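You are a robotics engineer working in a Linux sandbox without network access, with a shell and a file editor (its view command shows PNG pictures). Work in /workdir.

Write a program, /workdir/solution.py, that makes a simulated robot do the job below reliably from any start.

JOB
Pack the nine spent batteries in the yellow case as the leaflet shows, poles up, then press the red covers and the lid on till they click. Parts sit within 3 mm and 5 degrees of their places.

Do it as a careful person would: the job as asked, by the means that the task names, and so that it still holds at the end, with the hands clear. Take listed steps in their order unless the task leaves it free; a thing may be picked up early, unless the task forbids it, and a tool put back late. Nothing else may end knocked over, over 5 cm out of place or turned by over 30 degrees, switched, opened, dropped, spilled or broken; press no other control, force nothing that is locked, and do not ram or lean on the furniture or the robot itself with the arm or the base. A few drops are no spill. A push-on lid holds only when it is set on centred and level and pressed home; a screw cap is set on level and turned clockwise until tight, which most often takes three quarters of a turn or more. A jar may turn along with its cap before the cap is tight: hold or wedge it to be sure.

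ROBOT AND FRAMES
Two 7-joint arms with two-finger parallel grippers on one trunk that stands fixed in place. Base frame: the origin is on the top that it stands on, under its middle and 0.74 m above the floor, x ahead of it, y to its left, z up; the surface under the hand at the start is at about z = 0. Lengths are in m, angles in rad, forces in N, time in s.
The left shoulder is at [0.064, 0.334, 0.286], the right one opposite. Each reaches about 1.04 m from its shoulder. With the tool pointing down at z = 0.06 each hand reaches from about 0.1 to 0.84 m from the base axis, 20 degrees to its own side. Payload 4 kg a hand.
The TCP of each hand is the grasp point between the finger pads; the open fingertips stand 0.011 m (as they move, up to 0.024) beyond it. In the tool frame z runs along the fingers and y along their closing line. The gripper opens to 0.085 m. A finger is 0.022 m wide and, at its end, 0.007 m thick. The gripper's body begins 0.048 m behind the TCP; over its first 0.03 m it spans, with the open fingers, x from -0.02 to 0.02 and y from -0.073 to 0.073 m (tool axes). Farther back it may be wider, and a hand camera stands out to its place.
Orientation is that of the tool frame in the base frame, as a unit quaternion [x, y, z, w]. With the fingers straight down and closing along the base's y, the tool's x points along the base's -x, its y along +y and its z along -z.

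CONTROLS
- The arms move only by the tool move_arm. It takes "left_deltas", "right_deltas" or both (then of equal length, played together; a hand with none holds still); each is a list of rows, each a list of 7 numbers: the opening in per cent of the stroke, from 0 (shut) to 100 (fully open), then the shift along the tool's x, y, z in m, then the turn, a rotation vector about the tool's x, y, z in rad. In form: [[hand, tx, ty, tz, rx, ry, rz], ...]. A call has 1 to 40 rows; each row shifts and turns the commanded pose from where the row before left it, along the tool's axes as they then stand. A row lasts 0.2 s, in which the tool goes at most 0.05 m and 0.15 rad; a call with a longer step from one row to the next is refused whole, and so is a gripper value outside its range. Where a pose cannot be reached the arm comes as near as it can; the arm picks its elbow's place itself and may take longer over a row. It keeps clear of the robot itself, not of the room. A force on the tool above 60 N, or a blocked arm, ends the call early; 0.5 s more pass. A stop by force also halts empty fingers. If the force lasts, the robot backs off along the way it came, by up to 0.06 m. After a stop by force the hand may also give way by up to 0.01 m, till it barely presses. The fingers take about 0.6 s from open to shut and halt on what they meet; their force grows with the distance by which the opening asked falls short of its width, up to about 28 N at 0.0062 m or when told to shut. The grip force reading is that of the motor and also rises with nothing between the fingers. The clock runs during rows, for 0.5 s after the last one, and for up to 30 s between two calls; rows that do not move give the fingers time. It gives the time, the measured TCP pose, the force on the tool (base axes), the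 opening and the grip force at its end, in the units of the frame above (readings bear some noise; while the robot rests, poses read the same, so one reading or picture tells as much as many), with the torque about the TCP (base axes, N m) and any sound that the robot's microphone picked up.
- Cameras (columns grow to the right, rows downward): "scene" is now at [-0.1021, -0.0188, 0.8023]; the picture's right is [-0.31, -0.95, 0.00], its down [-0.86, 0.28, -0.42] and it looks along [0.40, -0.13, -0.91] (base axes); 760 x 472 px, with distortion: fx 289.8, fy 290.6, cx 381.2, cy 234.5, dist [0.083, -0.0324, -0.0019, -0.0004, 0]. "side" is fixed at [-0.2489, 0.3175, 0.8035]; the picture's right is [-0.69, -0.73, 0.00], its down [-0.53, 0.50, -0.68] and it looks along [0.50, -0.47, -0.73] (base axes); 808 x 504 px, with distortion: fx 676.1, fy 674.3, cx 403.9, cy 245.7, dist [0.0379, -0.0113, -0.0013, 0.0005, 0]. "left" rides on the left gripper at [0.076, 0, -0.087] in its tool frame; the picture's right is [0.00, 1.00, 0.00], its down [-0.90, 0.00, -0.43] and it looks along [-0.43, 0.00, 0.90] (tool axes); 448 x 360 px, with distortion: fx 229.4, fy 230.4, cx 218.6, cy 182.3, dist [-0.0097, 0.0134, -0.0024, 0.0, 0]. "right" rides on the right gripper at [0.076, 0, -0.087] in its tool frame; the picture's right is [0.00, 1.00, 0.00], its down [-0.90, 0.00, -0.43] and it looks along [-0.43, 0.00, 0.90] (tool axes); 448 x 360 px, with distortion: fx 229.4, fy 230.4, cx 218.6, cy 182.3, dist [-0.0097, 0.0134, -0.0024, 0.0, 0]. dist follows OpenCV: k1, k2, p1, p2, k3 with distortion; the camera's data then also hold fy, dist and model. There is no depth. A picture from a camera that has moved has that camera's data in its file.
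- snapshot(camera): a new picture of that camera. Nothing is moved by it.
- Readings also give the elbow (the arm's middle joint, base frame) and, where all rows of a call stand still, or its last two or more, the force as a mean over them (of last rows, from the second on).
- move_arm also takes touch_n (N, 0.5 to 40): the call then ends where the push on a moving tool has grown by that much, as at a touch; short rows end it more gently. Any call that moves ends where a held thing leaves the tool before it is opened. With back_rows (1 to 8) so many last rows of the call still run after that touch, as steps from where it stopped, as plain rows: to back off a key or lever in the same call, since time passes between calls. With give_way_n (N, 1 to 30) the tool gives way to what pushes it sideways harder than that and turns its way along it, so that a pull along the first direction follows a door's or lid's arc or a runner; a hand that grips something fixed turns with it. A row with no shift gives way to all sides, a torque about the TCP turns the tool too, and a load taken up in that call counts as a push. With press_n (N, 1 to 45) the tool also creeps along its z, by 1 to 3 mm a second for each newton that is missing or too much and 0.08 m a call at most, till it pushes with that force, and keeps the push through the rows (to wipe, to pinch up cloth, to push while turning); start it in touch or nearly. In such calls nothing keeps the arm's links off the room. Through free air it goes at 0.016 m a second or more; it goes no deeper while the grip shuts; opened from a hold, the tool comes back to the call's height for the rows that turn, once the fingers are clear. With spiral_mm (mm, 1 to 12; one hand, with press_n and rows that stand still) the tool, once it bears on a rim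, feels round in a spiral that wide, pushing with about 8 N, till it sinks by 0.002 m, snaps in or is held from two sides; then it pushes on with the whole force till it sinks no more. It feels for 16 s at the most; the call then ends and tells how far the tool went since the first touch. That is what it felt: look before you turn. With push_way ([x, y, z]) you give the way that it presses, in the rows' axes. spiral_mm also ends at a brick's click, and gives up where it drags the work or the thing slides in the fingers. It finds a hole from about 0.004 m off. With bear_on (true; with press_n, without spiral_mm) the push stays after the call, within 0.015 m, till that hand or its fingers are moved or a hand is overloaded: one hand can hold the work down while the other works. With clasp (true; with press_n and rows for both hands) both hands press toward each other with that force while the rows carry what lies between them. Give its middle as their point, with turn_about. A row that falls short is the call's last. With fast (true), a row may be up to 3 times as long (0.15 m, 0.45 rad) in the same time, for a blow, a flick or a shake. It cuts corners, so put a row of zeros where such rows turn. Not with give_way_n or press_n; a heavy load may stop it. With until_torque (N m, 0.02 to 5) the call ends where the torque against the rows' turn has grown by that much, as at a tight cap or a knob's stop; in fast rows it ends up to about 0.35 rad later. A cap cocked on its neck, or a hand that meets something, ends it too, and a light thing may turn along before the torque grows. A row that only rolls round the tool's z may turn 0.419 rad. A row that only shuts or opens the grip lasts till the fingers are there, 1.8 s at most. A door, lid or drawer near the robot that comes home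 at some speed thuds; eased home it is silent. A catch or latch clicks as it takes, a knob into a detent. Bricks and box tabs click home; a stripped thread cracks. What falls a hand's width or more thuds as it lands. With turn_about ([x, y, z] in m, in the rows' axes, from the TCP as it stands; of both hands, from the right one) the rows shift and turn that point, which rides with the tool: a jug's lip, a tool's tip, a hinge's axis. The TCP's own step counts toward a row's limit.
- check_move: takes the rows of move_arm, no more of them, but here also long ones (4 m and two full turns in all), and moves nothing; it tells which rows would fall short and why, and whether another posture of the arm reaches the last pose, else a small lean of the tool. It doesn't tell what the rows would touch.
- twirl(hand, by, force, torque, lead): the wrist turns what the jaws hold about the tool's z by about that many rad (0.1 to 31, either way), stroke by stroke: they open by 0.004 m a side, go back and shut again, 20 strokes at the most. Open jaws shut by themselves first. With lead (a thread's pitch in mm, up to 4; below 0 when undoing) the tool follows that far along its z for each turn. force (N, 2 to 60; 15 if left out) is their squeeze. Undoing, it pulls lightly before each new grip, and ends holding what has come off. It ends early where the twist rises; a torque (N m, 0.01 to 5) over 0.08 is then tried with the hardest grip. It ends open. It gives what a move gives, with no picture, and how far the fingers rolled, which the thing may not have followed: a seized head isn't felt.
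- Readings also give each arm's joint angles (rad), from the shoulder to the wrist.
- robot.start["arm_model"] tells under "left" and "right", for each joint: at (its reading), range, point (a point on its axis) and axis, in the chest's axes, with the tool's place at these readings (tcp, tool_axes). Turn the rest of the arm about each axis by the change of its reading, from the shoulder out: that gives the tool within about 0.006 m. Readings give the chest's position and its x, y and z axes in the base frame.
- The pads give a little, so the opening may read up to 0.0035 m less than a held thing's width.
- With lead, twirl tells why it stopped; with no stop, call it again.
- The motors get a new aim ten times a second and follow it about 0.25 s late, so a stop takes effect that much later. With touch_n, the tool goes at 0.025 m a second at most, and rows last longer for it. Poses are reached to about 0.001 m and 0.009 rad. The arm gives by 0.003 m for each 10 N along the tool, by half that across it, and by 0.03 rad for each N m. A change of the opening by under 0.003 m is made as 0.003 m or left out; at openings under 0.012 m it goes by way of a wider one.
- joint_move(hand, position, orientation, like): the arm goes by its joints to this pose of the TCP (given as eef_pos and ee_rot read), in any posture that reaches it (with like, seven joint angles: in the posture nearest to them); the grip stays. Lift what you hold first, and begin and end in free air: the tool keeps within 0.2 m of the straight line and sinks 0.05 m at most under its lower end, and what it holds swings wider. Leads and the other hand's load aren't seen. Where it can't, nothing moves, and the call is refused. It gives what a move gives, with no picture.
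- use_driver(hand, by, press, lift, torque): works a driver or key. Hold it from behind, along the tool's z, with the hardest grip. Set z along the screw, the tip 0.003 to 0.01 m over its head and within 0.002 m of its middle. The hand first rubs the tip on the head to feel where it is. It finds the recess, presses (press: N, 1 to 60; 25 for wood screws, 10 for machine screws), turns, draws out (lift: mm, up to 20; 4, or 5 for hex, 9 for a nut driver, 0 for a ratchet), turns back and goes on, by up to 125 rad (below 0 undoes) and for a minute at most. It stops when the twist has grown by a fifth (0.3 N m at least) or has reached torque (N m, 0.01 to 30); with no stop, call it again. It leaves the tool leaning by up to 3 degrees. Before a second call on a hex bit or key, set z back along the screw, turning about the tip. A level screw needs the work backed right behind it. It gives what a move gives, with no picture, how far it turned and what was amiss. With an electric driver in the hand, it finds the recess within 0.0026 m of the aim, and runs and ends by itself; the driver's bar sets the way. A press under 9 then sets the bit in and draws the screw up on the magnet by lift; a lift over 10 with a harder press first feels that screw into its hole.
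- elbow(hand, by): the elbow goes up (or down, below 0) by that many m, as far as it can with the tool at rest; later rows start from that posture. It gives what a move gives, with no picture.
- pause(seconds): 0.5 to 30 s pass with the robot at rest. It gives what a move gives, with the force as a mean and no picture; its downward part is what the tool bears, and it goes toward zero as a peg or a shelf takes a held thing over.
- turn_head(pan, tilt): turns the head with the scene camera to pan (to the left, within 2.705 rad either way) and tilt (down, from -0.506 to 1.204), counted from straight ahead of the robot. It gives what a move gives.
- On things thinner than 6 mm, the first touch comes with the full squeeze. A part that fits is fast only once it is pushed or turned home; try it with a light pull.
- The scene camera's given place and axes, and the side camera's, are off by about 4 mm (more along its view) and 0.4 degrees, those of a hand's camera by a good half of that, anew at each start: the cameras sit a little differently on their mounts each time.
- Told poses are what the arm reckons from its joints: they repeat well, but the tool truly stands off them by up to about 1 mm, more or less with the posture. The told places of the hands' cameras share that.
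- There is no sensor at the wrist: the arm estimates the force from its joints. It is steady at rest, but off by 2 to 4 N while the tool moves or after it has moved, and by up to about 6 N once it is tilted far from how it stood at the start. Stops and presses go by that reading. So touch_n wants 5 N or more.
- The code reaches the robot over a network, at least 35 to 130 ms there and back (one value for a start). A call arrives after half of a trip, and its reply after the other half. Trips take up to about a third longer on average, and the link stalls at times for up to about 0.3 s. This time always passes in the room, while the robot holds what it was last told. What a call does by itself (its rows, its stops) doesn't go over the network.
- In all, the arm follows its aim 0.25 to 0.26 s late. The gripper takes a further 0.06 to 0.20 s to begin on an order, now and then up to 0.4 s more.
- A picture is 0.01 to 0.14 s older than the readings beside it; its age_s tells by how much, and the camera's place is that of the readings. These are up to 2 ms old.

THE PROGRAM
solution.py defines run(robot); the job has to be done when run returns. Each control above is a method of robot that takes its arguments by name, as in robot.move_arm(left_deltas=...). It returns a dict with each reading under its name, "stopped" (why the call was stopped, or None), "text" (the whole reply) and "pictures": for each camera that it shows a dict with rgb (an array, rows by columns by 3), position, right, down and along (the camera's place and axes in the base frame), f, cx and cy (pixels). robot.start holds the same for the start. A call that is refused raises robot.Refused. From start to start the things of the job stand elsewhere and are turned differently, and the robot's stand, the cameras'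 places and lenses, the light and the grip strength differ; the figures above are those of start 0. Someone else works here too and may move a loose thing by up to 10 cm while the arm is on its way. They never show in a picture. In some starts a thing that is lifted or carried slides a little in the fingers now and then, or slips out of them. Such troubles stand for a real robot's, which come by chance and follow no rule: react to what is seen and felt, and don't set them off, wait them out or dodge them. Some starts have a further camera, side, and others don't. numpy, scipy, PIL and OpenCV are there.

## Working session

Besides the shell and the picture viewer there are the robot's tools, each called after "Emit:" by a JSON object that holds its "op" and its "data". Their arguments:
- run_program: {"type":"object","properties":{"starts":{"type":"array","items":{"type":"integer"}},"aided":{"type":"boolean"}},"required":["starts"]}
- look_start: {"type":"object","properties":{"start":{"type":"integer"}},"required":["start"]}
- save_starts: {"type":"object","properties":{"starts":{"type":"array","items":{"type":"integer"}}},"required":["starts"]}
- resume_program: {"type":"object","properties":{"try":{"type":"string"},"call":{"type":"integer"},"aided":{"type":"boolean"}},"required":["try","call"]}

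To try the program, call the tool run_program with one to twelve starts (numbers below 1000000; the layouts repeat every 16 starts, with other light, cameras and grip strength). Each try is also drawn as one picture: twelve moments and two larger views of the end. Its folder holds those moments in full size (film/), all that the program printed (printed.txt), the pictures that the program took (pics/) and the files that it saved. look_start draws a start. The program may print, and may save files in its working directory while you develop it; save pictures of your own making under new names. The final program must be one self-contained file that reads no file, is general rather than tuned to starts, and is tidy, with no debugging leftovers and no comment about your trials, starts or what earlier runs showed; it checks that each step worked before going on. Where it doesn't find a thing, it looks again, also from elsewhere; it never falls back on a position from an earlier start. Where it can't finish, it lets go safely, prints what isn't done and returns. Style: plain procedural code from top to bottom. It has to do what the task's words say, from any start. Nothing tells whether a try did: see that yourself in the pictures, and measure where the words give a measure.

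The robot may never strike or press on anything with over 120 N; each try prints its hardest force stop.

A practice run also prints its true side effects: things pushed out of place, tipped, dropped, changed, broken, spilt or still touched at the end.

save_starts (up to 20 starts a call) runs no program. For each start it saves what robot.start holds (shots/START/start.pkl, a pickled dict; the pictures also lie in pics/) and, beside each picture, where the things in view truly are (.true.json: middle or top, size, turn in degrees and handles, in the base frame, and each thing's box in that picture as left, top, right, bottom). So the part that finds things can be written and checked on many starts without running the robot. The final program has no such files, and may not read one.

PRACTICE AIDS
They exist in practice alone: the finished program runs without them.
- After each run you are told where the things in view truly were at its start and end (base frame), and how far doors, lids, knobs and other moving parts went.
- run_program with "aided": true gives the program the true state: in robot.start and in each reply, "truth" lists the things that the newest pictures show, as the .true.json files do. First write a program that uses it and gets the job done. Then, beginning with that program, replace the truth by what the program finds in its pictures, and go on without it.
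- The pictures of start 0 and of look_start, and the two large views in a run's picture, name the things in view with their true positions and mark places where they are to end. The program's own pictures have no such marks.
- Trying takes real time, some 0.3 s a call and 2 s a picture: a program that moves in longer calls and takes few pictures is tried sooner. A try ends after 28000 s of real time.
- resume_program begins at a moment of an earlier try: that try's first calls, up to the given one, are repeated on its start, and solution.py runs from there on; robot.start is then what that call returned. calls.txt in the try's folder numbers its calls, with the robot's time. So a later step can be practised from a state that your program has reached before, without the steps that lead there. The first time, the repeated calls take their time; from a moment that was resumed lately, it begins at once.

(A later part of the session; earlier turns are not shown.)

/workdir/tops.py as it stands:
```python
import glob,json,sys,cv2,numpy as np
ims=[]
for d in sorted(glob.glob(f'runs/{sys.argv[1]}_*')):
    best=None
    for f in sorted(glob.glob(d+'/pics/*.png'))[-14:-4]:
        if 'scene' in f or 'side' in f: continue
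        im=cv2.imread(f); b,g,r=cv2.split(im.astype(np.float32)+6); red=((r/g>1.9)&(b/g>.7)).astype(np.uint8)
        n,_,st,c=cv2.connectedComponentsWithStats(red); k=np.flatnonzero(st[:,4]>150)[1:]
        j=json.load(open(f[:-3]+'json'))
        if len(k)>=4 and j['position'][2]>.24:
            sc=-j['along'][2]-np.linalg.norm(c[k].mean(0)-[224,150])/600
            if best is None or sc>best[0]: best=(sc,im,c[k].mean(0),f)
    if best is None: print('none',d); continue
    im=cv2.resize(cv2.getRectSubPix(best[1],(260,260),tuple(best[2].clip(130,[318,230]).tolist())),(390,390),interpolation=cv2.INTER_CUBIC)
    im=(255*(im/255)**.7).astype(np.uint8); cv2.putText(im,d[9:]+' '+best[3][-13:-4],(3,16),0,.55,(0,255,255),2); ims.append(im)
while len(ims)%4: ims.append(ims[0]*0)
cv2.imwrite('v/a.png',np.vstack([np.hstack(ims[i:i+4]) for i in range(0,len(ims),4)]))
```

View /workdir/v/b.png

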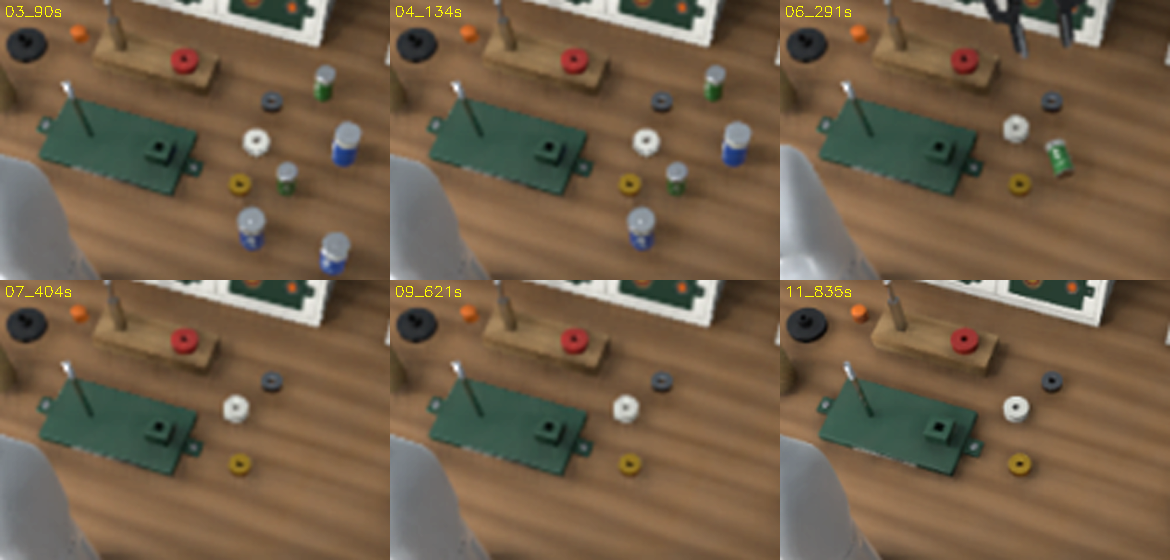

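```bash
cd /workdir && python3 tops.py 039 && python3 -c "
import cv2; im=cv2.imread('v/a.png'); cv2.imwrite('v/a.png',cv2.resize(im,None,fx=0.8,fy=0.8,interpolation=cv2.INTER_AREA))"; cmp solution.py runs/039_start7011/solution.py && cmp solution.py runs/038_start6012/solution.py && echo "same file as in the 24 tries"; grep -nE "open\(|imwrite|imread|pickle|truth|print\(|TODO|debug" solution.py
```

```text
same file as in the 24 tries
1774:        print(f'Not done: {trouble}. Still to be put in:', ', '.join(f'{count} {kind}' for kind, count in undone.items() if count) or 'nothing')
```

View /workdir/v/a.png

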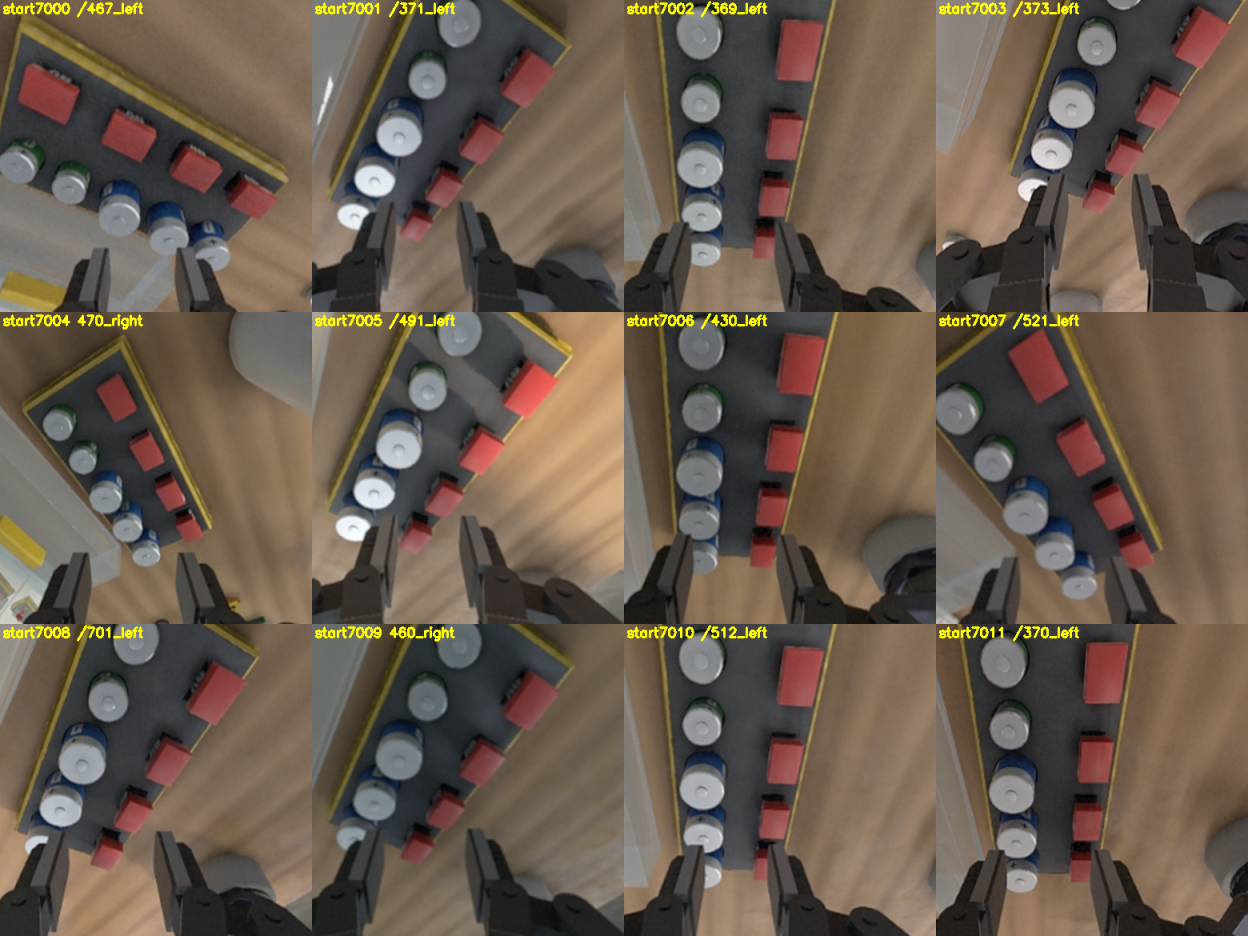

